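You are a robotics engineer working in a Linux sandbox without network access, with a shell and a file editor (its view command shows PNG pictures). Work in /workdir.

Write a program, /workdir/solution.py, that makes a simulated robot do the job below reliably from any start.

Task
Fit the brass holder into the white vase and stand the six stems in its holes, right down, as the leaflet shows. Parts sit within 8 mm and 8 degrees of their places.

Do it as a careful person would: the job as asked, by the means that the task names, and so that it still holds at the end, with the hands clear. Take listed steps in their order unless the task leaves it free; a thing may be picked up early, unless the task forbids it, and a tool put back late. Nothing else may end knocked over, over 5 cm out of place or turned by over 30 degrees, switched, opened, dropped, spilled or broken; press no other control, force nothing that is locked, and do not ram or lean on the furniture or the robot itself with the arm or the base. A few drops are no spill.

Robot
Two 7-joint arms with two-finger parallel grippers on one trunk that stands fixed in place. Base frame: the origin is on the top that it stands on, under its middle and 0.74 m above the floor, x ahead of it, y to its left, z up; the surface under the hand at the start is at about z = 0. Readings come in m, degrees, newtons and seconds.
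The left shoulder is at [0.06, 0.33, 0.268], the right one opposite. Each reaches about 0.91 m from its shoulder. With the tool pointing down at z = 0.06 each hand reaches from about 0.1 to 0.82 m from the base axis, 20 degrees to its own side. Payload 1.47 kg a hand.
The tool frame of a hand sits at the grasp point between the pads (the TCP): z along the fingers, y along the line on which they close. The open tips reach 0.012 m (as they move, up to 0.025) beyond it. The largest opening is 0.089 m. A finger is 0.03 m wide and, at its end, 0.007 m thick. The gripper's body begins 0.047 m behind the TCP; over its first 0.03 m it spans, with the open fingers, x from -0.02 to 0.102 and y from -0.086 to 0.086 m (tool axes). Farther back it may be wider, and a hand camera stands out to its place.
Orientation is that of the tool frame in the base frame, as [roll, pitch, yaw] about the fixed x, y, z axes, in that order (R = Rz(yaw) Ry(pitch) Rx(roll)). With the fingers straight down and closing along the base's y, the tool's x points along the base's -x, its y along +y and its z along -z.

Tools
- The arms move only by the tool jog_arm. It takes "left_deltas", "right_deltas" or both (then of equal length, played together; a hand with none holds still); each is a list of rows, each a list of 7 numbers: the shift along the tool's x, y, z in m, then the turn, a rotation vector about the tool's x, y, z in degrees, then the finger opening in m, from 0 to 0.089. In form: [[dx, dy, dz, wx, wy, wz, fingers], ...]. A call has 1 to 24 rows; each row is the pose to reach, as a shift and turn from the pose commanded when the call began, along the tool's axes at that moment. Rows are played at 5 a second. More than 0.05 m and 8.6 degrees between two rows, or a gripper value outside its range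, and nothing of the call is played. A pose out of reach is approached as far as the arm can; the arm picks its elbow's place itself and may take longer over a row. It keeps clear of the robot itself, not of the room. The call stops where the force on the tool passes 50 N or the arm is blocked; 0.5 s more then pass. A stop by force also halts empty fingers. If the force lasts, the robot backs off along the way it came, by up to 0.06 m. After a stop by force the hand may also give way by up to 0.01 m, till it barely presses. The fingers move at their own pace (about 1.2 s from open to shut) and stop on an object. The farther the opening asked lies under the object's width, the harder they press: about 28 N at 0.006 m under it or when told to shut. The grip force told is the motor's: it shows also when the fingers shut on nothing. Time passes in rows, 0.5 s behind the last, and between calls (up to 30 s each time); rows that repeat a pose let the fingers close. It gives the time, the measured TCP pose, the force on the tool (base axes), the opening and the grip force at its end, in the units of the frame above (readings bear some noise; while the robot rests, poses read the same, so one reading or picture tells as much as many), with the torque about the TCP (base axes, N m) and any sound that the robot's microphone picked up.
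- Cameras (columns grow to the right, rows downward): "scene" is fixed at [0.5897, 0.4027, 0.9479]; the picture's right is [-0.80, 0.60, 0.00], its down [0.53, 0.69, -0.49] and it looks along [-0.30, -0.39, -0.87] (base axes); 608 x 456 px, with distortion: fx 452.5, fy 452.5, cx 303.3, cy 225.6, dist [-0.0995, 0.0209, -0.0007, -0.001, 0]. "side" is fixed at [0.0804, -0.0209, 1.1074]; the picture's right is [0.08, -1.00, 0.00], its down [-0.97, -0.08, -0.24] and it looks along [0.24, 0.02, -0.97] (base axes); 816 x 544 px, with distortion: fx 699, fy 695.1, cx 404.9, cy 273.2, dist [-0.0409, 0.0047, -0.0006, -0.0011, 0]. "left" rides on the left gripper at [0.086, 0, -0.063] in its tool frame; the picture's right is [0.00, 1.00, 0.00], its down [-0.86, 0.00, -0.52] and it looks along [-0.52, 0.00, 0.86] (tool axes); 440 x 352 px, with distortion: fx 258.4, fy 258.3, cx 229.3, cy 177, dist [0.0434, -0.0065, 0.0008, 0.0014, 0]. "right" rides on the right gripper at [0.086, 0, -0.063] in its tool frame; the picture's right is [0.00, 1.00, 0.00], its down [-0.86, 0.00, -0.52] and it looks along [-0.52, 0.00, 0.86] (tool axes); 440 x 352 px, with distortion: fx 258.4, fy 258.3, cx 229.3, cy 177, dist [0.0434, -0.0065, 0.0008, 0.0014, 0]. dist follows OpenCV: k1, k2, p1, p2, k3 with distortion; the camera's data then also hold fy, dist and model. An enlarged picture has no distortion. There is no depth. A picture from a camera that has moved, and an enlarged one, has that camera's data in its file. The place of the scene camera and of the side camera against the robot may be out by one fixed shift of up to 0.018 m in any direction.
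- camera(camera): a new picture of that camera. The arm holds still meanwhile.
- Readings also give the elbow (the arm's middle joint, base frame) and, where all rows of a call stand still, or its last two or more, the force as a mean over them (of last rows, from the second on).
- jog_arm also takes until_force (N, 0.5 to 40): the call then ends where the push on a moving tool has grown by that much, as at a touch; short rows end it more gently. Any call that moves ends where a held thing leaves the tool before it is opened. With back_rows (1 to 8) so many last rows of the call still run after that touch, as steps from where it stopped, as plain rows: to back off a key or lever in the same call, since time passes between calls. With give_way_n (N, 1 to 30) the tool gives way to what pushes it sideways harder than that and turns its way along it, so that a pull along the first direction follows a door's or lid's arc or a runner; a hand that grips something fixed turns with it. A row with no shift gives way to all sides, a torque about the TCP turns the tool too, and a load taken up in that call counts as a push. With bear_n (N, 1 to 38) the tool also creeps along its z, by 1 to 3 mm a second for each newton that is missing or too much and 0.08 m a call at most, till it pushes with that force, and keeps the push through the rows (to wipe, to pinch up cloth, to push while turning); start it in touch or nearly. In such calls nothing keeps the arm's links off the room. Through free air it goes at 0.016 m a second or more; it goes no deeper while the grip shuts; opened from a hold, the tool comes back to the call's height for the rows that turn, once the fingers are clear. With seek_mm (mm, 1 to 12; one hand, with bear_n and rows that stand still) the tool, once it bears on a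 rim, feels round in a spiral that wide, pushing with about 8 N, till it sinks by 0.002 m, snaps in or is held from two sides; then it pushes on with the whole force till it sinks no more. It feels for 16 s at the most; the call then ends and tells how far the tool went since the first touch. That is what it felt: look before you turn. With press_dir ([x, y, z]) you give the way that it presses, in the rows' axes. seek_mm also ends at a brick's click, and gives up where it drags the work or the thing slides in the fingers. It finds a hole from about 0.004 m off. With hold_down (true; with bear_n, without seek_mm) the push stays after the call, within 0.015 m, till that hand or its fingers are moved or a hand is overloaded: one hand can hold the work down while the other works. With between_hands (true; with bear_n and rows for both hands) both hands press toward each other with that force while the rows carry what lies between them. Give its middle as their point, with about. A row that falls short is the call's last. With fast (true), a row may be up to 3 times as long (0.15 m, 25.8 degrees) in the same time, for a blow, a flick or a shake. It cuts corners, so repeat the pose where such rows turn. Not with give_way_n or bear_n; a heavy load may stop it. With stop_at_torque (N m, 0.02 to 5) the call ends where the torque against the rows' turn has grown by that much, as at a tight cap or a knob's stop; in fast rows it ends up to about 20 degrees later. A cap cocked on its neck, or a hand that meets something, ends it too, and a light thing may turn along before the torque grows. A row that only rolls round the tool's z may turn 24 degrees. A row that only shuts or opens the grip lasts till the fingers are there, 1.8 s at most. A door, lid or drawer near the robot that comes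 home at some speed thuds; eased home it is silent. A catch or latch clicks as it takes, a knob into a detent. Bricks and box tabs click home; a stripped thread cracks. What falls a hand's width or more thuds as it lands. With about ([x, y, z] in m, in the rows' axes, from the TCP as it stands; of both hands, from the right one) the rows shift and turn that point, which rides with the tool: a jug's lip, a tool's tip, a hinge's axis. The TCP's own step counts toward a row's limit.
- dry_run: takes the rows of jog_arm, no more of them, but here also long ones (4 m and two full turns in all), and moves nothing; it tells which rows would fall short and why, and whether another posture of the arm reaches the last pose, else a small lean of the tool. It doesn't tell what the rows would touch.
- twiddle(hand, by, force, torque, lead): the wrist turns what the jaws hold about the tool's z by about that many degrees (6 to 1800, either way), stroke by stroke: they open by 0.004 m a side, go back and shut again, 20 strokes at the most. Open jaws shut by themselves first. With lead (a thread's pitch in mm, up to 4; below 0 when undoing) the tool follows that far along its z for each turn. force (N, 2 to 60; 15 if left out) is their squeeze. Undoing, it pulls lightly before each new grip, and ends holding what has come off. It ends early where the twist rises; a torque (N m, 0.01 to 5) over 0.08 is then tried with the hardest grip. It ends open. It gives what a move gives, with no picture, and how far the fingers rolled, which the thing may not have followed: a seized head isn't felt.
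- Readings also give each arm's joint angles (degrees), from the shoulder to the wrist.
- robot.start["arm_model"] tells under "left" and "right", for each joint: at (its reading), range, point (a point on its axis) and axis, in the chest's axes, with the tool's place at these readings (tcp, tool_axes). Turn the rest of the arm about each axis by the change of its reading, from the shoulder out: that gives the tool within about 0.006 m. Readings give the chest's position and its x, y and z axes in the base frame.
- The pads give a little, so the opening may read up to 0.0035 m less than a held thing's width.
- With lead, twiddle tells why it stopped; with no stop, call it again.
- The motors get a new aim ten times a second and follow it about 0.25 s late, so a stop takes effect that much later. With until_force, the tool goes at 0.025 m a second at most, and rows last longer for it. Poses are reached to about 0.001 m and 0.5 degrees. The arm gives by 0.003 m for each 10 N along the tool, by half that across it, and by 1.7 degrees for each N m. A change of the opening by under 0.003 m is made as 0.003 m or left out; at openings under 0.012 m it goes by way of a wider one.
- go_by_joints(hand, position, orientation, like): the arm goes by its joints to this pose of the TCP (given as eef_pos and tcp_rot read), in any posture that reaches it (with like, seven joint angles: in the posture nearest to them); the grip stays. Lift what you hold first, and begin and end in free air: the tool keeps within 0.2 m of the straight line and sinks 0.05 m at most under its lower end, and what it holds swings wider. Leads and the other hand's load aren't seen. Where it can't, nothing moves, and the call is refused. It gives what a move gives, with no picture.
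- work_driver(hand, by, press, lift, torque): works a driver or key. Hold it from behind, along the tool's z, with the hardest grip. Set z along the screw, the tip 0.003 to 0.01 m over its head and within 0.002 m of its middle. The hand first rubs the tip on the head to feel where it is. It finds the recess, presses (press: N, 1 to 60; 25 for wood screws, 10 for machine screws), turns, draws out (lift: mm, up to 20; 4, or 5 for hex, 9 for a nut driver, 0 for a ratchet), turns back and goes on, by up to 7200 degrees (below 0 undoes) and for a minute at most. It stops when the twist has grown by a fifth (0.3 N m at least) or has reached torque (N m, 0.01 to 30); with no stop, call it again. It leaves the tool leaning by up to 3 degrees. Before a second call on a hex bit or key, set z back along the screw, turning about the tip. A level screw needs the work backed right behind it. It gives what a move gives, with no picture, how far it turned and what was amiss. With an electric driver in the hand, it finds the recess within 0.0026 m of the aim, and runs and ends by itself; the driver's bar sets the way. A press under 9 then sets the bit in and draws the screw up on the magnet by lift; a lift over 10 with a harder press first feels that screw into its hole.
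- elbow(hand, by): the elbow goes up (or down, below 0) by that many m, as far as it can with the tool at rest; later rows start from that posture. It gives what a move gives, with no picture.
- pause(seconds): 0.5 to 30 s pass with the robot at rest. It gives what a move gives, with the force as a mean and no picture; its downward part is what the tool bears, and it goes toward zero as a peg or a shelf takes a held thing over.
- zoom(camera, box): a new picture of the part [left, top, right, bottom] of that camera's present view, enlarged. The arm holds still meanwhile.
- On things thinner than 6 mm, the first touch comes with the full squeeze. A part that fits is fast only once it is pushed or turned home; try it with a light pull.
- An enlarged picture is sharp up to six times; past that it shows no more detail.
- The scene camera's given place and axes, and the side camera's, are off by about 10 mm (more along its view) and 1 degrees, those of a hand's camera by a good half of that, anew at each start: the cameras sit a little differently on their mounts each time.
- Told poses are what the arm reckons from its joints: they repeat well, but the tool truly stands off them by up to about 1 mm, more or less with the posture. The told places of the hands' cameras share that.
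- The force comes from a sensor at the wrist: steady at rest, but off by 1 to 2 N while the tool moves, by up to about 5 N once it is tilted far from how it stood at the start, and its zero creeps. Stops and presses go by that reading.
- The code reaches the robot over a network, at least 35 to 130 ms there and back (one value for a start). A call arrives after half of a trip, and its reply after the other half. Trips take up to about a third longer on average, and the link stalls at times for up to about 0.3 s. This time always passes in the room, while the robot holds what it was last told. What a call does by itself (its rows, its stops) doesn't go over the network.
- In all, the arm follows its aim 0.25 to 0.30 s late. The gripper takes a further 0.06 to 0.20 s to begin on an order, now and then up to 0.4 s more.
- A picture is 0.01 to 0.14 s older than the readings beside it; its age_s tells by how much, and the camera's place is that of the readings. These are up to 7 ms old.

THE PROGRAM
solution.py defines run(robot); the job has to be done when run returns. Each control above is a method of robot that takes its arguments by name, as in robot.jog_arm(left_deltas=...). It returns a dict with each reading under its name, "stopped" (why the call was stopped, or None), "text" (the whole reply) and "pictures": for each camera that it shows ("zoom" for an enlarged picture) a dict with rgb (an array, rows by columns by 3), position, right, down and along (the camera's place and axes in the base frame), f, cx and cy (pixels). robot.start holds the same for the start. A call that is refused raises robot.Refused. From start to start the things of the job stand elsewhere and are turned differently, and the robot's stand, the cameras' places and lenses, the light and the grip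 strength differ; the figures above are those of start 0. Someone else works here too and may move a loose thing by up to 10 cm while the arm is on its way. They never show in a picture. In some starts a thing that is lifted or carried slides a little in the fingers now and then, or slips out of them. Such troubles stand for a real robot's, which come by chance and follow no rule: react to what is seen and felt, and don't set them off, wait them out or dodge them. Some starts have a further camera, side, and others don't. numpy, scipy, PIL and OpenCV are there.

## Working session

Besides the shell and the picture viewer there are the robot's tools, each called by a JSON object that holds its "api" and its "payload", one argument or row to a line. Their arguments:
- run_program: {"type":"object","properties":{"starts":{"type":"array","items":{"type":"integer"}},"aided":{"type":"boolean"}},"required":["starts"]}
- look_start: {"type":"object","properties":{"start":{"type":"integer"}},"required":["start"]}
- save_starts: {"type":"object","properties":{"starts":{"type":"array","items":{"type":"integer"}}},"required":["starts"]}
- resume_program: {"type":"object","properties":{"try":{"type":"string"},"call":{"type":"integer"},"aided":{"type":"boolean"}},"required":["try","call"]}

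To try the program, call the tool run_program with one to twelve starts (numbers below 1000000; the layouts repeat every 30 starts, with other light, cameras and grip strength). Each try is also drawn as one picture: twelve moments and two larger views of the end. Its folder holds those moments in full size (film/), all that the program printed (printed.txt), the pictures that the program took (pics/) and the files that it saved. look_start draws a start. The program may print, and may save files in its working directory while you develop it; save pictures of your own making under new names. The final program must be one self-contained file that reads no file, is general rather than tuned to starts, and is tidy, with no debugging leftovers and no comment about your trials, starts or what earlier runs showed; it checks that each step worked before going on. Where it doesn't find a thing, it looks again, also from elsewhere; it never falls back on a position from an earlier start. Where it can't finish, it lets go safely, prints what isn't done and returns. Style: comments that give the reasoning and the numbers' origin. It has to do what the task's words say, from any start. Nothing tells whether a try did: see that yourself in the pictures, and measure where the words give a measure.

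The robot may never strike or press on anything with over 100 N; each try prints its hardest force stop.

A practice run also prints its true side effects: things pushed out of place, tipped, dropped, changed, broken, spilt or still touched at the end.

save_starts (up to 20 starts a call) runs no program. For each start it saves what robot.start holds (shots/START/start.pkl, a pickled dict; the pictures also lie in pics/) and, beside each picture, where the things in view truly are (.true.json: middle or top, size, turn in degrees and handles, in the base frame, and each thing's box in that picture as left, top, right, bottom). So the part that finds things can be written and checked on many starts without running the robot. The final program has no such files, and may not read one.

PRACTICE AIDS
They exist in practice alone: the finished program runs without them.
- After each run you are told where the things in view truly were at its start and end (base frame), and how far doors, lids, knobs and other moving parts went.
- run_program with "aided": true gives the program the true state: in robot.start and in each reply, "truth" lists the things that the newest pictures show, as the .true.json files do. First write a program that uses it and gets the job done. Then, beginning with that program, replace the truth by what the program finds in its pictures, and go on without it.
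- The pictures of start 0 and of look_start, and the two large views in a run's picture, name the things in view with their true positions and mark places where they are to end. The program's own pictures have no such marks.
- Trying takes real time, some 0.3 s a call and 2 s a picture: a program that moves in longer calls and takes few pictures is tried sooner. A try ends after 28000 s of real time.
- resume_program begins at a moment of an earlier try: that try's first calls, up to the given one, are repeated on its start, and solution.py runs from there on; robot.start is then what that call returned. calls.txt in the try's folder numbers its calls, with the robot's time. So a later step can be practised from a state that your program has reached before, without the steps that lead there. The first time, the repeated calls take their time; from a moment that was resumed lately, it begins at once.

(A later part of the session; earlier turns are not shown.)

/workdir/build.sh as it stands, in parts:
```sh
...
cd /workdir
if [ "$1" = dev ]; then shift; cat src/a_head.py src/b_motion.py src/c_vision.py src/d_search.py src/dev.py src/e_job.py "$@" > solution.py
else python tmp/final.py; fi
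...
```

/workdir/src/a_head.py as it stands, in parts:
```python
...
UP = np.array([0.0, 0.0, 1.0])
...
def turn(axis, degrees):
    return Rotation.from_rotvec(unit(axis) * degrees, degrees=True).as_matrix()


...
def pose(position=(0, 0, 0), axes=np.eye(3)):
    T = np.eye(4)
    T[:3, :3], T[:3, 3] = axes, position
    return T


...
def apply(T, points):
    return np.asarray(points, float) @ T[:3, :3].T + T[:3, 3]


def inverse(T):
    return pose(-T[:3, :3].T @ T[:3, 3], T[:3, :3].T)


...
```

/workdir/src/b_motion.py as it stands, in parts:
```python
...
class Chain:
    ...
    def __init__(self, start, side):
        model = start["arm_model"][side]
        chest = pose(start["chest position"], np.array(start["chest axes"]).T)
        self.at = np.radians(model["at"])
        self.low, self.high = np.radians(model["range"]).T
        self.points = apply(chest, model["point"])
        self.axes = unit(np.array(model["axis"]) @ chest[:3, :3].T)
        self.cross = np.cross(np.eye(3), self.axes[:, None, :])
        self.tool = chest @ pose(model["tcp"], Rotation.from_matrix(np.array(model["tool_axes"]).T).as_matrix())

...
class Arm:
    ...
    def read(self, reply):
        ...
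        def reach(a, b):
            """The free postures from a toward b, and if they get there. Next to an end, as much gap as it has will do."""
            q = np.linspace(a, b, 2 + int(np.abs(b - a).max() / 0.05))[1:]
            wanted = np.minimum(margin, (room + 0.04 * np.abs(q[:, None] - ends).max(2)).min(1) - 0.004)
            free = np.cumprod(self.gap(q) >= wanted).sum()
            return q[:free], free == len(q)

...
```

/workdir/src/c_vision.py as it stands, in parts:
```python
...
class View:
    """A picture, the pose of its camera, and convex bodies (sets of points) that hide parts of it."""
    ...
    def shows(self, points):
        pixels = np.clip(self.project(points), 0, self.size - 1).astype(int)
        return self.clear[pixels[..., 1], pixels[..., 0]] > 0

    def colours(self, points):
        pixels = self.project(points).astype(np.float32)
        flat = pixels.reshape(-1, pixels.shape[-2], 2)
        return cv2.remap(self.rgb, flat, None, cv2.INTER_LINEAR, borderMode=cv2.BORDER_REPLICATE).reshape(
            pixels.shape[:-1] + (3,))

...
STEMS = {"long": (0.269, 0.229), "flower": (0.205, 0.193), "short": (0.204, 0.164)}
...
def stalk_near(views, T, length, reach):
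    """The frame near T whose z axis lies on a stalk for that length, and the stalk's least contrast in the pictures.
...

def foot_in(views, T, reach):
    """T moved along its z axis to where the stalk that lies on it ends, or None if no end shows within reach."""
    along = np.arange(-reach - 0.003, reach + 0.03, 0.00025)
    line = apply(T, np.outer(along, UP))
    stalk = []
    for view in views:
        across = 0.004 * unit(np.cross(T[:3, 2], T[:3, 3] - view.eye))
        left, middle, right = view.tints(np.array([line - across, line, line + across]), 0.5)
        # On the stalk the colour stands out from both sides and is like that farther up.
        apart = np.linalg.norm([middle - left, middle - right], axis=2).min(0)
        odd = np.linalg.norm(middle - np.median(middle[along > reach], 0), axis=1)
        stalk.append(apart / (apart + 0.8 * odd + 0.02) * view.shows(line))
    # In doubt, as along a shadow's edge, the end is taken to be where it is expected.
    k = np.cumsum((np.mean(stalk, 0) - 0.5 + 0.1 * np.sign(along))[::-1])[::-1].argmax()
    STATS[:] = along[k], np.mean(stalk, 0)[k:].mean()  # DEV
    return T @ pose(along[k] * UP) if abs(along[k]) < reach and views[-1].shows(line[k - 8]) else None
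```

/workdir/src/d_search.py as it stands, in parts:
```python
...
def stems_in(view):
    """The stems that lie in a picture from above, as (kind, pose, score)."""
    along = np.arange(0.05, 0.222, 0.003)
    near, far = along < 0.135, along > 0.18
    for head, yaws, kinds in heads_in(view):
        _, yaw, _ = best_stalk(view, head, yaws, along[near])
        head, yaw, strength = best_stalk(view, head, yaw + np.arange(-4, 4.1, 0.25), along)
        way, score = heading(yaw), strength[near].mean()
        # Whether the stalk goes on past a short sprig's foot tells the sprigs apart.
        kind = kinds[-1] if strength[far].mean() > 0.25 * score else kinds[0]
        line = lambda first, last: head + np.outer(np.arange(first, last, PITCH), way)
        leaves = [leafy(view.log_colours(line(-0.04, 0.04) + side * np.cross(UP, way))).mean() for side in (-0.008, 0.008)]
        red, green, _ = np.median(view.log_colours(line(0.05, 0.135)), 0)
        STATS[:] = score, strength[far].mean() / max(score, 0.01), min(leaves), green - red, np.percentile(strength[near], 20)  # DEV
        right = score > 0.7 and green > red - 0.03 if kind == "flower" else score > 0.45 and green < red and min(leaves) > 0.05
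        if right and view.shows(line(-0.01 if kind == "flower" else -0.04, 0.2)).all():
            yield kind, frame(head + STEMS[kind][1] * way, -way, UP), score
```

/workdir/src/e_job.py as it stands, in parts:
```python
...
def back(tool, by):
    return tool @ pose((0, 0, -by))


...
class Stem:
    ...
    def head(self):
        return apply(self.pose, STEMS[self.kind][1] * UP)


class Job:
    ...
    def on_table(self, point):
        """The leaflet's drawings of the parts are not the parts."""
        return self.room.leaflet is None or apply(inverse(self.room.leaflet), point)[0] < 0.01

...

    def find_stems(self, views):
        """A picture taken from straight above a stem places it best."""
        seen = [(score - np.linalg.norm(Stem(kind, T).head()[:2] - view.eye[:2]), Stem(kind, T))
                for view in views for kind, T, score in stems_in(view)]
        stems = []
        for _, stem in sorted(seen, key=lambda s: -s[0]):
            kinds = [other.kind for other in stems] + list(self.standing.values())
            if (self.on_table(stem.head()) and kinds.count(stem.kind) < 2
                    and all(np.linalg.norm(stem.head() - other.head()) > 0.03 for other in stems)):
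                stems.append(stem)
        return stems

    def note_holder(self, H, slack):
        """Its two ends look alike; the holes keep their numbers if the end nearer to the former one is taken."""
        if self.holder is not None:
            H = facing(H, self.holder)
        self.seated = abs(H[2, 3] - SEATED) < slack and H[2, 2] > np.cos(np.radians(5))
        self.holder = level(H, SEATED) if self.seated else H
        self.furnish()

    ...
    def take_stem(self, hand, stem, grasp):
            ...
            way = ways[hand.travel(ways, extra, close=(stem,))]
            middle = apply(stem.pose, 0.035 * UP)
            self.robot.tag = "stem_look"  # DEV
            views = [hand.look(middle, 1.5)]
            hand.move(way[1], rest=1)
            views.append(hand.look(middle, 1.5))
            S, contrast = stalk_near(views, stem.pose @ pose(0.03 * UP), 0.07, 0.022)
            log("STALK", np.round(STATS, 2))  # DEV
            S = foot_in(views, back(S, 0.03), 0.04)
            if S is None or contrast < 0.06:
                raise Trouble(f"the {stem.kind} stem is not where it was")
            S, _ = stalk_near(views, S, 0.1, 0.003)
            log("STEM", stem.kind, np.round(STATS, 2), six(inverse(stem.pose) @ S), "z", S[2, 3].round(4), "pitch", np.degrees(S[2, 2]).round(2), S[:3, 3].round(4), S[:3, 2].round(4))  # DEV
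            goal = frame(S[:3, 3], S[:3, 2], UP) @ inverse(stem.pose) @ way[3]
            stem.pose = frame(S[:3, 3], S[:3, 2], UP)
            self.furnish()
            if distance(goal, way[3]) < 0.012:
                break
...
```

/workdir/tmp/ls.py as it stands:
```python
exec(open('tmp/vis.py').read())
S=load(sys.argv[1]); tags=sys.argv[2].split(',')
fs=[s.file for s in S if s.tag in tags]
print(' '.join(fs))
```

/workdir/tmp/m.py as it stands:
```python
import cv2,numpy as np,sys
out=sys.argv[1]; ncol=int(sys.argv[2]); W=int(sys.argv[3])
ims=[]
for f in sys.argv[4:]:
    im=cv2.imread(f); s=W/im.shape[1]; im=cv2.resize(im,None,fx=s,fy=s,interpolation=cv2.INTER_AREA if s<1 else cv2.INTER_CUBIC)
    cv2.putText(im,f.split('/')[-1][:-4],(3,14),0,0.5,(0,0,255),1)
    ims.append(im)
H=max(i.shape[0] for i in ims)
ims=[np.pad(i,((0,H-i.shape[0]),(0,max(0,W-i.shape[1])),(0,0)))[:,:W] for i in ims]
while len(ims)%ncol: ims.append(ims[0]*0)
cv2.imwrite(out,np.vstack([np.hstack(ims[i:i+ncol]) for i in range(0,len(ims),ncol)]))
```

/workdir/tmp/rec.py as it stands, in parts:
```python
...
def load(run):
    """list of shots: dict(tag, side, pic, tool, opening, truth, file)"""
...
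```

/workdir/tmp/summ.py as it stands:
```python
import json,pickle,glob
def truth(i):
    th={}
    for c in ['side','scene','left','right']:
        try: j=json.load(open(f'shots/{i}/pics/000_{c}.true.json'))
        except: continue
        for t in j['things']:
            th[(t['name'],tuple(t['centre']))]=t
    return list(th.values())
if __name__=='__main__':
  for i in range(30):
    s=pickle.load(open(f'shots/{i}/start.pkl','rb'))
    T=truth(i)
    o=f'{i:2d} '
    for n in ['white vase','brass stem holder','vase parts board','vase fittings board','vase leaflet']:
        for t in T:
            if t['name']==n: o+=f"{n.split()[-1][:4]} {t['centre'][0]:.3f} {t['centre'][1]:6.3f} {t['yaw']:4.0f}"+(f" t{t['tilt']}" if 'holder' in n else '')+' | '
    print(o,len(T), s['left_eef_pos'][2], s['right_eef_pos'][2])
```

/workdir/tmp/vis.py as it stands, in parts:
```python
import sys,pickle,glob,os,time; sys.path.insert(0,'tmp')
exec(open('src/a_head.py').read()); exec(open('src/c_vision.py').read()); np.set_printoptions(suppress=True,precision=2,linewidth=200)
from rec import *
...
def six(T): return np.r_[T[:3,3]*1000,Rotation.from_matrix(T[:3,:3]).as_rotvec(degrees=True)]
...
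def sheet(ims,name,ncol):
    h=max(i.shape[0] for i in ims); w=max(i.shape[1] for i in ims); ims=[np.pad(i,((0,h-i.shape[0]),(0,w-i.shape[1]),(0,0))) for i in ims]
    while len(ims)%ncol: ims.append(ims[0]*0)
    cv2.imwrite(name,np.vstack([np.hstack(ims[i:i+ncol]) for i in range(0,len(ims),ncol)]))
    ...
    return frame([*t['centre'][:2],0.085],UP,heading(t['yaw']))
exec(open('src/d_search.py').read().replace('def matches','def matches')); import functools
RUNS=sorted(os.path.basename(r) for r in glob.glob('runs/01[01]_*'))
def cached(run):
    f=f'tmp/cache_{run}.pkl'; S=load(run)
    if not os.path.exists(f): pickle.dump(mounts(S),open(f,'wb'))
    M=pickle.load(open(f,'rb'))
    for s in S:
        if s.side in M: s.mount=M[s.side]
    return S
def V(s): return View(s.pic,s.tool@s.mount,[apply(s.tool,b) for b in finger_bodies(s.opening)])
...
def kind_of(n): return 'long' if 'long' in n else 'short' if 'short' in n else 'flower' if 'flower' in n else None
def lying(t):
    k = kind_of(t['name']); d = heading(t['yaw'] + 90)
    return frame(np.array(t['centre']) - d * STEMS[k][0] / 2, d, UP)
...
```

```bash
cd /workdir && export OMP_NUM_THREADS=1 OPENBLAS_NUM_THREADS=1; cat > tmp/t30.py <<'E'
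exec(open('tmp/vis.py').read())
STATS=[]
S=cached(sys.argv[1]); sv=[s for s in S if s.tag=='survey']
for i,s in enumerate(sv[:int(sys.argv[2])]):
    v=V(s); o=[]
    for kind,T,sc in stems_in(v): o.append(f"{kind} {six(T)[:2].round()} {np.round(STATS,2)}")
    if s.side=='right': print(i,s.file.split('/')[-1],v.eye.round(2),' | '.join(o))
E
python tmp/t30.py 020_start142 25
```

```text
2 016_right.png [ 0.37 -0.12  0.42] long [ 214. -276.] [ 0.97  0.79  0.11 -0.18  0.95] | short [ 203. -361.] [ 1.    0.03  0.07 -0.18  1.  ]
3 018_right.png [ 0.34 -0.33  0.42] long [ 211. -277.] [ 0.63  1.24  0.16 -0.19  0.56] | short [ 195. -360.] [ 0.69  0.01  0.06 -0.19  0.56]
4 020_right.png [ 0.33 -0.53  0.42] long [ 209. -278.] [ 0.97  0.39  0.17 -0.16  0.99] | short [ 193. -360.] [ 0.72  0.03  0.1  -0.2   0.56]
7 057_right.png [ 0.36 -0.12  0.42] long [ 212. -276.] [ 0.99  0.79  0.11 -0.19  1.  ] | short [ 203. -363.] [ 1.    0.02  0.09 -0.21  1.  ]
8 059_right.png [ 0.34 -0.33  0.42] long [ 212. -276.] [ 0.63  1.38  0.16 -0.18  0.57] | short [ 197. -359.] [ 0.71  0.01  0.1  -0.18  0.6 ]
9 066_right.png [ 0.34 -0.54  0.42] short [ 191. -362.] [ 0.72  0.09  0.11 -0.19  0.57]
12 091_right.png [ 0.37 -0.12  0.42] flower [155. 169.] [1.   0.23 0.   0.02 1.  ] | long [ 214. -276.] [ 0.97  0.78  0.13 -0.19  0.93] | short [ 202. -361.] [ 1.    0.03  0.05 -0.14  1.  ]
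13 093_right.png [ 0.34 -0.33  0.42] long [ 212. -276.] [ 0.64  1.19  0.19 -0.19  0.57] | short [ 195. -359.] [ 0.66  0.04  0.08 -0.17  0.55]
14 096_right.png [ 0.33 -0.53  0.42] short [ 273. -290.] [ 0.99  0.21  0.17 -0.17  1.  ] | short [ 191. -358.] [ 0.76  0.01  0.12 -0.2   0.6 ]
17 107_right.png [ 0.44 -0.03  0.44] long [ 221. -276.] [ 1.    0.91  0.05 -0.16  1.  ]
18 109_right.png [ 0.42 -0.24  0.44] long [ 212. -277.] [ 0.69  1.05  0.08 -0.17  0.6 ] | short [ 195. -360.] [ 0.82  0.03  0.11 -0.16  0.72]
19 111_right.png [ 0.41 -0.44  0.44] long [ 207. -275.] [ 0.62  1.26  0.16 -0.18  0.56]
22 122_right.png [ 0.3  -0.21  0.46] long [ 212. -276.] [ 0.62  0.93  0.13 -0.17  0.55] | short [ 198. -359.] [ 0.84  0.01  0.1  -0.18  0.7 ]
23 124_right.png [ 0.28 -0.42  0.46] long [ 210. -276.] [ 0.57  0.72  0.15 -0.18  0.51] | short [ 195. -361.] [ 0.83  0.02  0.1  -0.19  0.66]
24 130_right.png [ 0.28 -0.63  0.46] 
```

```bash
cd /workdir && export OMP_NUM_THREADS=1 OPENBLAS_NUM_THREADS=1; python tmp/m.py tmp/a.png 3 520 runs/020_start142/pics/{091,093,096}_right.png $(python tmp/ls.py 020_start142 stem_look | tr ' ' '\n' | tail -6 | head -3)
```

```text
(no output)
```

View /workdir/tmp/a.png

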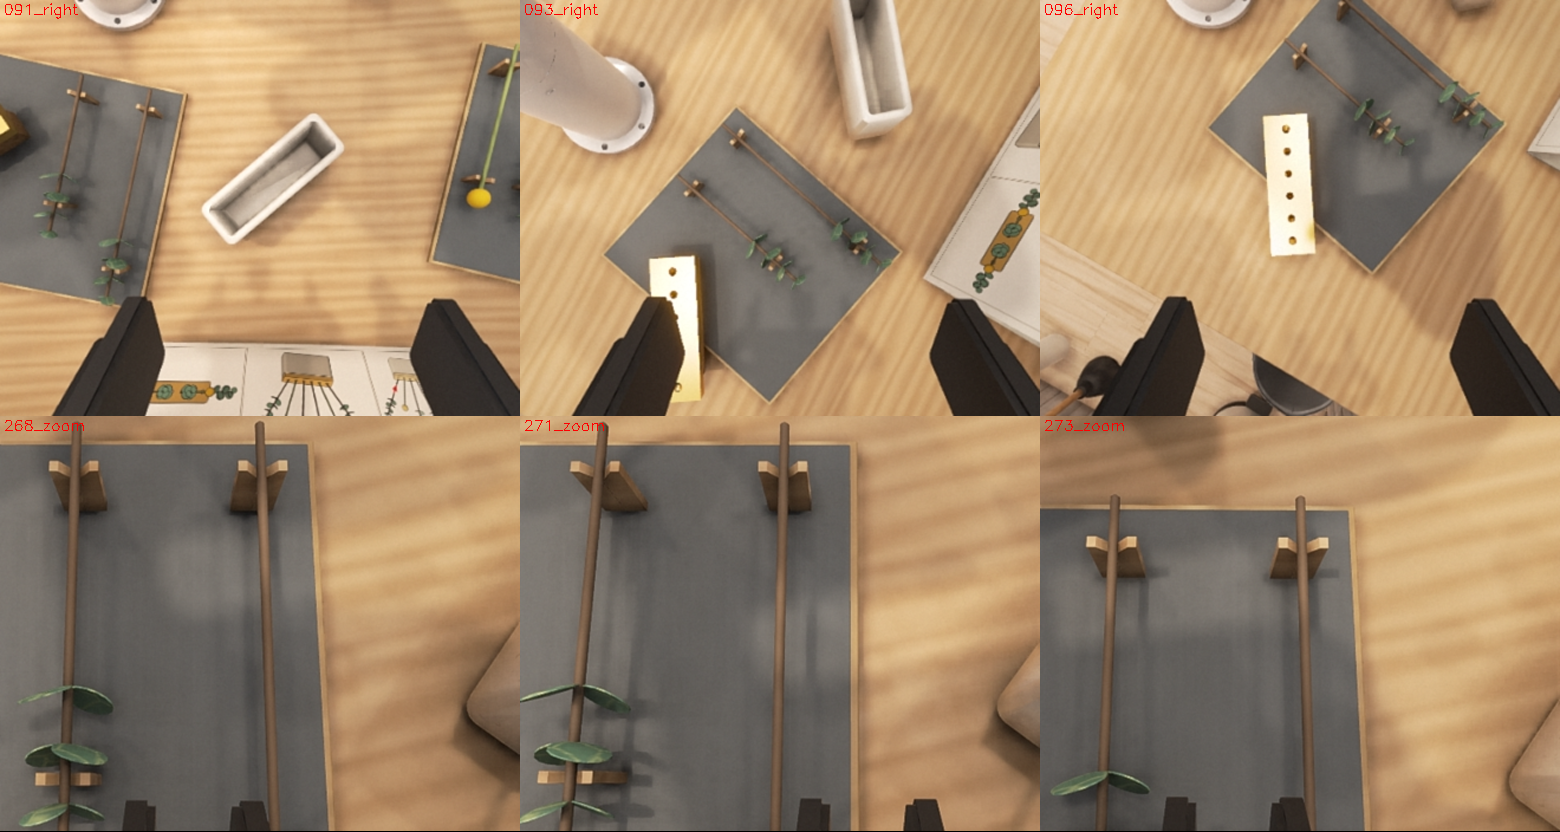

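```bash
cd /workdir && export OMP_NUM_THREADS=1 OPENBLAS_NUM_THREADS=1; cat tmp/t26.py; sed -n 58,80p tmp/vis.py; grep -h "^STEM" runs/017_*/log.txt | awk '{print}' | cut -c1-75 | sort -u | awk -F'[][]' '{split($4,a," "); if (a[3]>6||a[3]<-6||a[1]>6||a[1]<-6||a[2]>6||a[2]<-6) print}'; ls runs | cut -c1-3 | uniq -c
```

```text
import pickle,numpy as np
np.set_printoptions(suppress=True,precision=2,linewidth=200)
D=pickle.load(open('tmp/feet.pkl','rb'))
def old(P,reach,along):
    (l,_,m,_,r),sh=P[-1]
    apart=np.linalg.norm([m-l,m-r],axis=2).min(0); odd=np.linalg.norm(m-np.median(m[along>reach],0),axis=1)
    return apart/(apart+0.5*odd+0.03)*sh
def mk(t,w,c,both=True):
    def f(P,reach,along):
        o=[]
        for C,sh in (P if both else P[-1:]):
            C=C-t*C.mean(-1,keepdims=True); l,_,m,_,r=C
            apart=np.sqrt(np.maximum(((m-l)*(m-r)).sum(1),0)); odd=np.linalg.norm(m-np.median(m[along>reach],0),axis=1)
            o.append(apart/(apart+w*odd+c)*sh)
        return np.mean(o,0)
    return f
def ev(f):
    out=[]
    for tag,file,reach,P in D:
        along=np.arange(-reach-0.003,reach+0.03,0.00025); s=f(P,reach,along); k=np.cumsum(s[::-1]-0.5)[::-1].argmax()
        out.append((along[k]*1000,s[k+8:].mean(),s[:max(k-8,1)].mean()))
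    return np.array(out)
tags=np.array([d[0] for d in D]); O=ev(old)
import warnings; warnings.simplefilter('ignore')
def rel(t,w,c,agg):
    def f(P,reach,along):
        o=[]
        for C,sh in P:
            C=C-t*C.mean(-1,keepdims=True); d=np.linalg.norm(C-np.median(C[2][along>reach],0),axis=2)
            ds=agg(d[[0,4]],0); dm=d[2]
            o.append(0.5+0.5*np.where(sh,(ds-w*dm)/(ds+w*dm+c),-0.3))
        return np.mean(o,0)
    return f
def mix(t,w,c):
    def f(P,reach,along):
        o=[]
        for C,sh in P:
            C=C-t*C.mean(-1,keepdims=True); l,_,m,_,r=C
            apart=np.linalg.norm([m-l,m-r],axis=2).min(0); odd=np.linalg.norm(m-np.median(m[along>reach],0),axis=1)
            o.append(apart/(apart+w*odd+c)*sh)
        return np.mean(o,0)
    return f
def hy(f,h): return lambda P,reach,along: f(P,reach,along)+h*np.sign(along)
V=[('old',old)]+[(('mix',)+a,hy(mix(*a[:3]),a[3])) for a in((.5,.6,.02,0),(.5,.6,.02,.1),(.5,.6,.02,.15),(.5,.8,.02,.1),(.5,.8,.02,.15),(.5,1,.02,.15),(.5,1,.02,.2),(.7,1,.02,.15))]
RS=[ev(f) for _,f in V]; M=np.median([R[:,0] for R in RS],0); p=tags=='pick'
for (name,f),R in zip(V,RS):
    print(name,'pick bad',[(D[i][1][14:].replace('/pics','')[:7],float(R[i,0].round(1))) for i in np.flatnonzero(p&(abs(R[:,0])>5))],'sd %.2f'%R[p&(abs(R[:,0])<5),0].std(),'| hand bias %.2f'%np.mean((R[:,0]-M)[~p].clip(-1,1)),[(D[i][1][14:].replace('/pics','')[:7],float(M[i].round(1)),float(R[i,0].round(1))) for i in np.flatnonzero(~p&(abs(R[:,0]-M)>1.2))][:6])
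print([(D[i][1][14:].replace('/pics','')[:7],D[i][0][:4],float(M[i].round(1))) for i in np.flatnonzero(~p&(abs(M)>4))])
    for s in S:
        if s.tag in('survey','start'):
            for t in s.truth:
                if kind_of(t['name']): o[tuple(np.round(t['centre'],2))]=(kind_of(t['name']),lying(t))
    return list(o.values())
STATS=[]
STEM flower [0.25] [-9.1 -4.4  0.6 -1.8  3.5  0. ] z 0.0269 pitch 3.53 [0.1
STEM long [0.19] [-25.9  -5.7   3.3  -0.9   5.4  -0. ] z 0.0101 pitch 5.36 
STEM long [0.19] [-26.2   0.2   2.8   0.3   5.9  -0. ] z 0.0098 pitch 5.92 
STEM long [0.2] [ 7.1  3.2  0.5  0.7 -2.3  0. ] z 0.0431 pitch -2.29 [0.189
STEM short [0.18] [ -1.6   4.7 -17.5   0.3  -0.   -0. ] z 0.0344 pitch -0.0
STEM short [0.2] [-25.2   3.6   1.6   1.    9.1   0. ] z 0.0108 pitch 9.02 
      1 002
      1 004
      1 005
      1 006
      1 007
      1 008
      3 009
      6 010
     12 011
      1 012
      1 013
      2 014
     12 015
      3 016
      4 017
     12 018
     12 019
      6 020
```

```bash
cd /workdir && export OMP_NUM_THREADS=1 OPENBLAS_NUM_THREADS=1; python - <<'E'
p='src/d_search.py'
s=open(p).read()
old="        if right and view.shows(line(-0.01 if kind == \"flower\" else -0.04, 0.2)).all():\n"
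new="        if right and view.shows(line(-0.01, 0.2) if kind == \"flower\" else line(-0.04, along[-1])).all():\n"
assert old in s
open(p,'w').write(s.replace(old,new))
p='src/c_vision.py'
s=open(p).read()
old='''def foot_in(views, T, reach):
    """T moved along its z axis to where the stalk that lies on it ends, or None if no end shows within reach."""
    along = np.arange(-reach - 0.003, reach + 0.03, 0.00025)
'''
new='''def foot_in(views, T, reach, beyond=0.003):
    """T moved along its z axis to where the stalk that lies on it ends, or None if no end shows within reach.

    The search goes on `beyond` that, so that a rest under the stalk does not pass for its end."""
    along = np.arange(-reach - beyond, reach + 0.03, 0.00025)
'''
assert old in s
open(p,'w').write(s.replace(old,new))
p='src/e_job.py'
s=open(p).read()
old='''            S = foot_in(views, back(S, 0.03), 0.04)
'''
new='''            # The sprigs differ by 0.065 m in length, so a foot within 0.03 m also bears out the kind.
            S = foot_in(views, back(S, 0.03), 0.03, 0.05)
'''
assert old in s
s=s.replace(old,new)
old=s[s.index('    def find_stems(self, views):'):s.index('    def note_holder')]
new='''    def find_stems(self, views):
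        """A stem is of the kind that most pictures show; one taken from straight above it places it best."""
        seen = [(score - np.linalg.norm(Stem(kind, T).head()[:2] - view.eye[:2]), Stem(kind, T))
                for view in views for kind, T, score in stems_in(view)]
        seen = [stem for _, stem in sorted(seen, key=lambda s: -s[0]) if self.on_table(stem.head())]
        stems = []
        while seen:
            same = [stem for stem in seen if np.linalg.norm(stem.head() - seen[0].head()) < 0.03]
            seen = [stem for stem in seen if stem not in same]
            stem = max(same, key=lambda stem: sum(other.kind == stem.kind for other in same))
            if ([other.kind for other in stems] + list(self.standing.values())).count(stem.kind) < 2:
                stems.append(stem)
        return stems

'''
s=s.replace(old,new)
open(p,'w').write(s)
E
cat > tmp/t31.py <<'E'
exec(open('tmp/vis.py').read())
from summ import truth as TR
out=[]
for run in sorted(os.path.basename(r) for g in sys.argv[2:] for r in glob.glob('runs/'+g)):
    S=cached(run); st=int(run.split('start')[1]); T=[(kind_of(t['name']),lying(t)) for t in TR(st%30) if kind_of(t['name'])]
    i0=next(i for i,s in enumerate(S) if s.tag=='stem_look'); sv=[s for s in S[:i0] if s.tag=='survey']
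    for j,s in enumerate(sv):
        v=V(s)
        for kind,P,sc in stems_in(v):
            h=apply(P,STEMS[kind][1]*UP); d=[np.linalg.norm(h-apply(U,STEMS[k][1]*UP)) for k,U in T]; m=int(np.argmin(d))
            out.append((run,j,kind,T[m][0] if d[m]<0.03 else None,m,list(STATS),h,len(sv)))
pickle.dump(out,open(sys.argv[1],'wb'))
E
(python tmp/t31.py tmp/s1.pkl '015*' '016*' '018*' & python tmp/t31.py tmp/s2.pkl '017*' '019*' '020*'; wait)
python - <<'E'
import pickle,numpy as np,collections
np.set_printoptions(suppress=True,precision=2,linewidth=200)
D=pickle.load(open('tmp/s1.pkl','rb'))+pickle.load(open('tmp/s2.pkl','rb'))
print(collections.Counter((d[2],d[3]) for d in D))
for k in('long','short','flower'):
    A=np.array([d[5] for d in D if d[3]==k]); print(k,np.percentile(A,[0,1,5,50,95,99,100],axis=0).T[:4],sep='\n')
print([(d[0],d[1],d[2],d[3],d[6].round(2),np.round(d[5],2)) for d in D if d[2]!=d[3]][:12])
c=collections.Counter((d[0],d[4]) for d in D if d[3] and d[1]<5)
runs={d[0] for d in D}; print(collections.Counter(c[r,m] for r in runs for m in range(6)))
E
```

```text
Traceback (most recent call last):
  File "/workdir/tmp/t31.py", line 6, in <module>
    i0=next(i for i,s in enumerate(S) if s.tag=='stem_look'); sv=[s for s in S[:i0] if s.tag=='survey']
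StopIteration
Traceback (most recent call last):
  File "<stdin>", line 3, in <module>
FileNotFoundError: [Errno 2] No such file or directory: 'tmp/s2.pkl'
```

```bash
cd /workdir && export OMP_NUM_THREADS=1 OPENBLAS_NUM_THREADS=1; sed -i "s/i0=next(i for i,s in enumerate(S) if s.tag=='stem_look')/i0=next((i for i,s in enumerate(S) if s.tag=='stem_look'),len(S))/" tmp/t31.py
(python tmp/t31.py tmp/s3.pkl '017*' '020*' & python tmp/t31.py tmp/s2.pkl '019*'; wait)
cat > tmp/t32.py <<'E'
import pickle,numpy as np,collections
np.set_printoptions(suppress=True,precision=2,linewidth=200)
D=sum((pickle.load(open(f'tmp/s{i}.pkl','rb')) for i in (1,2,3)),[])
print(collections.Counter((d[2],d[3]) for d in D))
for k in('long','short','flower'):
    A=np.array([d[5] for d in D if d[3]==k]); print(k,np.percentile(A,[0,1,5,50,95,99,100],axis=0).T[:4],sep='\n')
print([(d[0],d[1],d[2],d[3],d[6].round(2),np.round(d[5],2)) for d in D if d[2]!=d[3]][:12])
c=collections.Counter((d[0],d[4]) for d in D if d[3] and d[1]<5)
runs={d[0] for d in D}; print(collections.Counter(c[r,m] for r in runs for m in range(6)))
E
python tmp/t32.py
```

```text
Counter({('short', 'short'): 360, ('flower', 'flower'): 353, ('long', 'long'): 286, ('short', None): 2, ('flower', None): 1})
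long
[[ 0.5   0.53  0.55  0.75  1.    1.    1.  ]
 [ 0.56  0.63  0.76  1.09  1.39  1.51  1.57]
 [ 0.05  0.08  0.11  0.25  0.37  0.43  0.47]
 [-0.22 -0.2  -0.19 -0.12 -0.05 -0.03 -0.02]]
short
[[ 0.48  0.56  0.63  0.8   1.    1.    1.  ]
 [ 0.    0.    0.01  0.03  0.07  0.11  0.18]
 [ 0.05  0.07  0.09  0.22  0.34  0.39  0.5 ]
 [-0.21 -0.19 -0.18 -0.12 -0.05 -0.03 -0.02]]
flower
[[ 0.73  0.79  0.98  1.    1.    1.    1.  ]
 [ 0.2   0.23  0.26  0.32  0.38  0.42  0.55]
 [ 0.    0.    0.    0.    0.    0.    0.  ]
 [-0.03 -0.01  0.01  0.06  0.11  0.12  0.15]]
[('015_start104', 5, 'short', None, array([0.38, 0.26, 0.04]), array([ 0.73,  0.01,  0.09, -0.1 ,  0.56], dtype=float32)), ('018_start121', 2, 'flower', None, array([ 0.59, -0.23,  0.04]), array([ 0.9 ,  1.11,  0.  , -0.03,  1.  ], dtype=float32)), ('019_start132', 3, 'short', None, array([ 0.4 , -0.36,  0.04]), array([ 0.54,  0.07,  0.08, -0.03,  0.03], dtype=float32))]
Counter({2: 161, 3: 94, 1: 39})
```

```bash
cd /workdir && export OMP_NUM_THREADS=1 OPENBLAS_NUM_THREADS=1; python - <<'E'
p='src/d_search.py'
s=open(p).read()
old='''        # Whether the stalk goes on past a short sprig's foot tells the sprigs apart.
        kind = kinds[-1] if strength[far].mean() > 0.25 * score else kinds[0]
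'''
new='''        # Whether the stalk goes on past a short sprig's foot tells the sprigs apart: there
        # a long one has over half of its ridge, a short one under a fifth.
        kind = kinds[-1] if strength[far].mean() > 0.35 * score else kinds[0]
'''
assert old in s
open(p,'w').write(s.replace(old,new))
p='src/e_job.py'
s=open(p).read()
old=s[s.index('        stems = []\n        while seen:'):s.index('    def note_holder')]
new='''        groups, stems = [], []
        while seen:
            groups.append([stem for stem in seen if np.linalg.norm(stem.head() - seen[0].head()) < 0.03])
            seen = [stem for stem in seen if stem not in groups[-1]]
        for group in sorted(groups, key=len, reverse=True):
            stem = max(group, key=lambda stem: sum(other.kind == stem.kind for other in group))
            if ([other.kind for other in stems] + list(self.standing.values())).count(stem.kind) < 2:
                stems.append(stem)
        return stems

'''
s=s.replace(old,new)
open(p,'w').write(s)
E
cat > tmp/t33.py <<'E'
exec(open('tmp/vis.py').read())
from summ import truth as TR
import collections
C=collections.Counter(); errs=[]
for run in sorted(os.path.basename(r) for g in sys.argv[1:] for r in glob.glob('runs/'+g)):
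    S=cached(run); st=int(run.split('start')[1]); T=[(kind_of(t['name']),lying(t)) for t in TR(st%30) if kind_of(t['name'])]
    L=[s for s in S if s.tag=='stem_look']
    for a,b in zip(L[::2],L[1::2]):
        views=[V(a),V(b)]; mid=(a.tool[:3,3]+b.tool[:3,3])/2
        kind,P=min(T,key=lambda t:np.linalg.norm((apply(t[1],0.11*UP)-mid)[:2]))
        P,c=stalk_near(views,P@pose(0.03*UP),0.07,0.022); P=back(P,0.03)
        F=foot_in(views,P,0.03,0.05); F0=foot_in(views,P,0.04)
        e=None if F is None else round(1000*apply(inverse(P),F[:3,3])[2],1)
        if e is None or abs(e)>5: print(run,a.file[-12:],kind,e,c)
        else: errs.append(e)
        if kind!='flower':
            F=foot_in(views,P@pose((0.065 if kind=='long' else -0.065)*UP),0.03,0.05)
            C[kind,F is None]+=1
            if F is not None: print('wrong kind passes',run,a.file[-12:],kind,np.round(STATS,3))
print(C,len(errs),np.std(errs),min(errs),max(errs))
E
(python tmp/t33.py '018*' '016*' > tmp/o1.txt 2>&1 & python tmp/t33.py '019*' '020*' > tmp/o2.txt 2>&1; wait); cat tmp/o1.txt tmp/o2.txt
```

```text
Traceback (most recent call last):
  File "/workdir/tmp/t33.py", line 11, in <module>
    P,c=stalk_near(views,P@pose(0.03*UP),0.07,0.022); P=back(P,0.03)
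                                                        ^^^^
NameError: name 'back' is not defined
Traceback (most recent call last):
  File "/workdir/tmp/t33.py", line 11, in <module>
    P,c=stalk_near(views,P@pose(0.03*UP),0.07,0.022); P=back(P,0.03)
                                                        ^^^^
NameError: name 'back' is not defined
```

```bash
cd /workdir && export OMP_NUM_THREADS=1 OPENBLAS_NUM_THREADS=1; sed -i '3a back=lambda T,b:T@pose((0,0,-b))' tmp/t33.py
(python tmp/t33.py '018*' '016*' > tmp/o1.txt 2>&1 & python tmp/t33.py '019*' '020*' > tmp/o2.txt 2>&1; wait); cat tmp/o1.txt tmp/o2.txt
```

```text
018_start120 093_zoom.png long 12.3 0.17918786
018_start120 126_zoom.png flower 13.0 0.2406193
018_start120 153_zoom.png flower 11.5 0.22862689
018_start120 180_zoom.png short 12.3 0.1859088
Counter({('short', True): 31, ('long', True): 30}) 90 0.9196678144248004 -3.2 1.5
020_start142 268_zoom.png long None 0.19589117
Counter({('long', True): 38, ('short', True): 36}) 109 0.9948406591220207 -3.2 2.3
```

```bash
cd /workdir && export OMP_NUM_THREADS=1 OPENBLAS_NUM_THREADS=1; cat > tmp/t34.py <<'E'
exec(open('tmp/vis.py').read())
from summ import truth as TR
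ims=[]
for i in range(30):
    s=pickle.load(open(f'shots/{i}/start.pkl','rb')); lf=[t for t in TR(i) if 'leaflet' in t['name']][0]
    T=pose((*lf['centre'][:2],0),turn(UP,lf['yaw']+90))@pose((-0.098,0,0))
    u,v=np.meshgrid(np.linspace(0.2,-0.2,300),np.linspace(0.3,0,200))
    P=apply(T,np.stack([v*0.5,u,v*0.866],-1)); best=None
    for c in('right','left'):
        p=s['pictures'][c]; cam=pose(p['position'],np.array([p['right'],p['down'],p['along']]).T); w=View(p,cam); n=w.shows(P).mean()
        if best is None or n>best[0]: best=n,w
    im=best[1].colours(P)[...,::-1].astype(np.uint8).copy(); cv2.putText(im,str(i),(3,14),0,0.5,(0,0,255),1); ims.append(im)
sheet(ims,'tmp/a.png',6)
E
python tmp/t34.py
```

```text
(no output)
```

View /workdir/tmp/a.png

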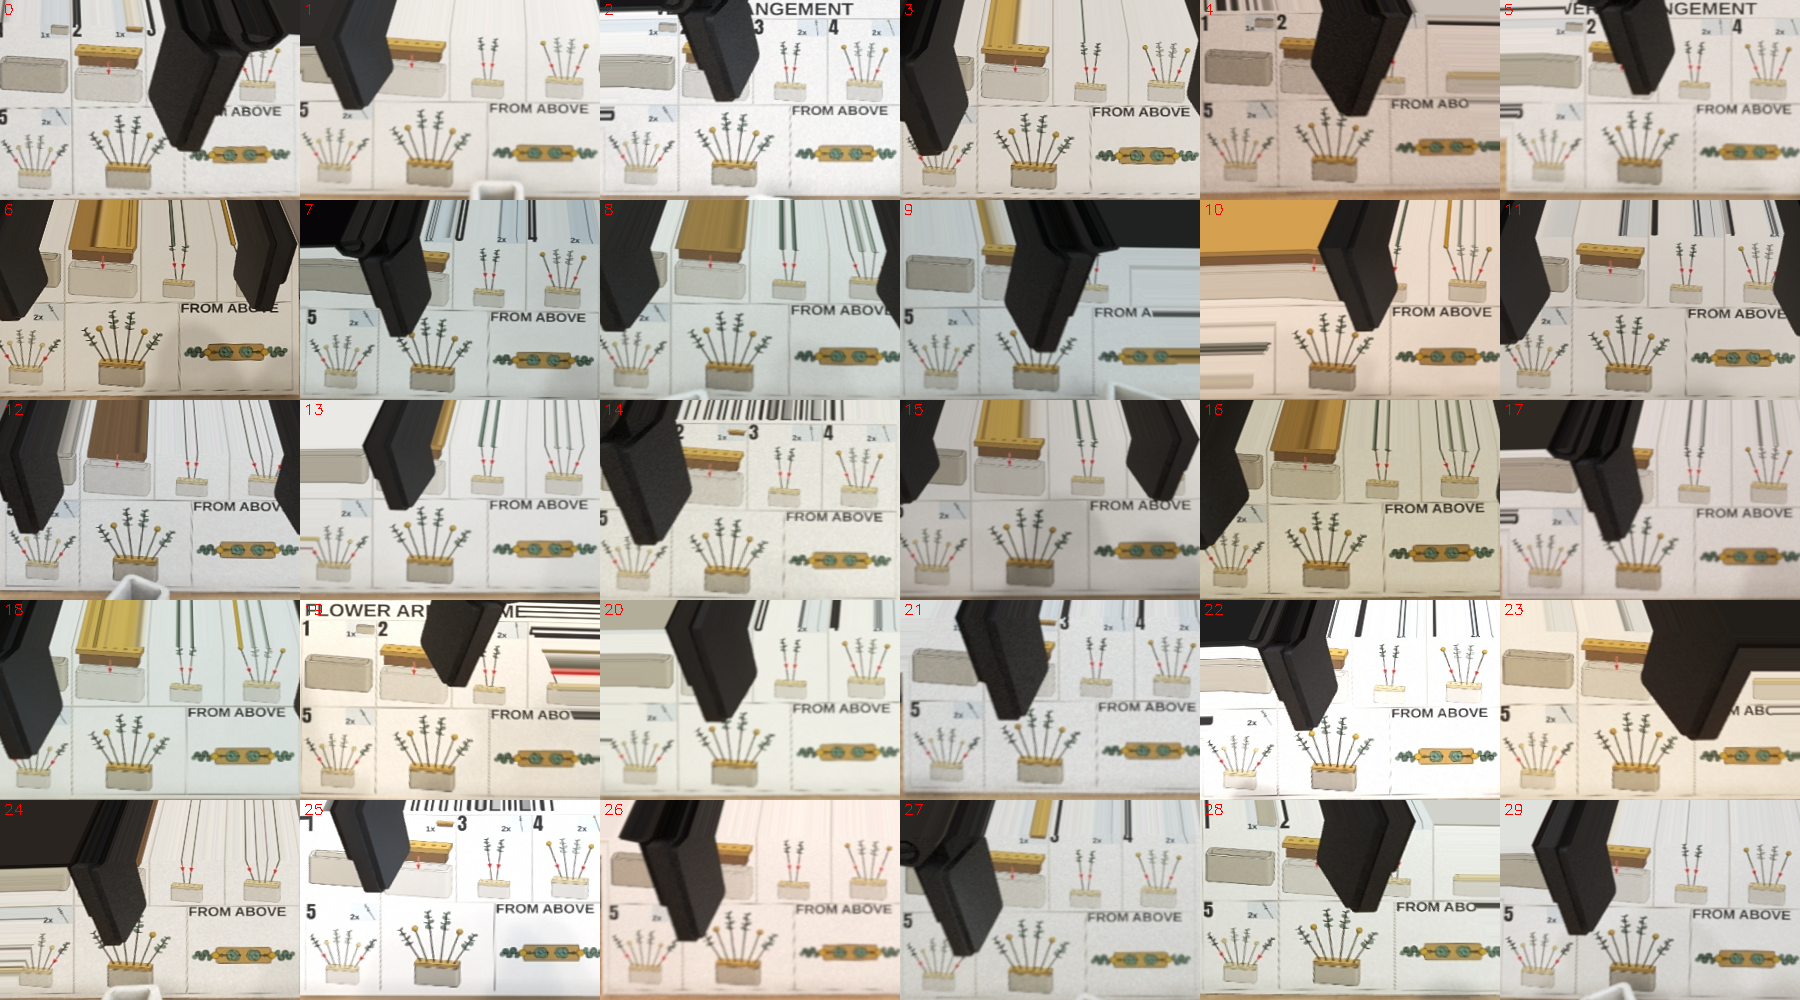

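```bash
cd /workdir && python - <<'E'
import json
j=json.load(open('shots/0/pics/000_side.true.json'))
print([k for k in j])
for t in j['things'][:5]: print(t)
for k in j:
    if k!='things': print(k,str(j[k])[:600])
E
ls start0/pics
```

```text
['time_s', 'things']
{'name': 'white vase', 'centre': [0.432, -0.086, 0.043], 'size': [0.168, 0.056, 0.085], 'yaw': 66.0, 'tilt': 0, 'foot_top_z': [0.0, 0.085], 'box': [421, 187, 531, 274]}
{'name': 'brass stem holder', 'centre': [0.31, -0.479, 0.032], 'size': [0.166, 0.052, 0.046], 'yaw': 71.0, 'tilt': 0, 'foot_top_z': [0.009, 0.055], 'box': [663, 289, 730, 349]}
{'name': 'yellow drumstick flower', 'centre': [0.274, 0.37, 0.036], 'size': [0.024, 0.024, 0.205], 'yaw': -84.0, 'tilt': 90, 'foot_top_z': [0.024, 0.048], 'box': [173, 240, 191, 367]}
{'name': 'long eucalyptus sprig', 'centre': [0.313, 0.309, 0.036], 'size': [0.037, 0.037, 0.269], 'yaw': -84.0, 'tilt': 90, 'foot_top_z': [0.018, 0.055], 'box': [211, 201, 233, 366]}
{'name': 'short eucalyptus sprig', 'centre': [0.289, 0.226, 0.036], 'size': [0.037, 0.037, 0.204], 'yaw': -84.0, 'tilt': 90, 'foot_top_z': [0.017, 0.055], 'box': [259, 238, 284, 366]}
time_s 0.0
000_left.json
000_left.png
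000_right.json
000_right.png
000_scene.json
000_scene.png
000_side.json
000_side.png
```

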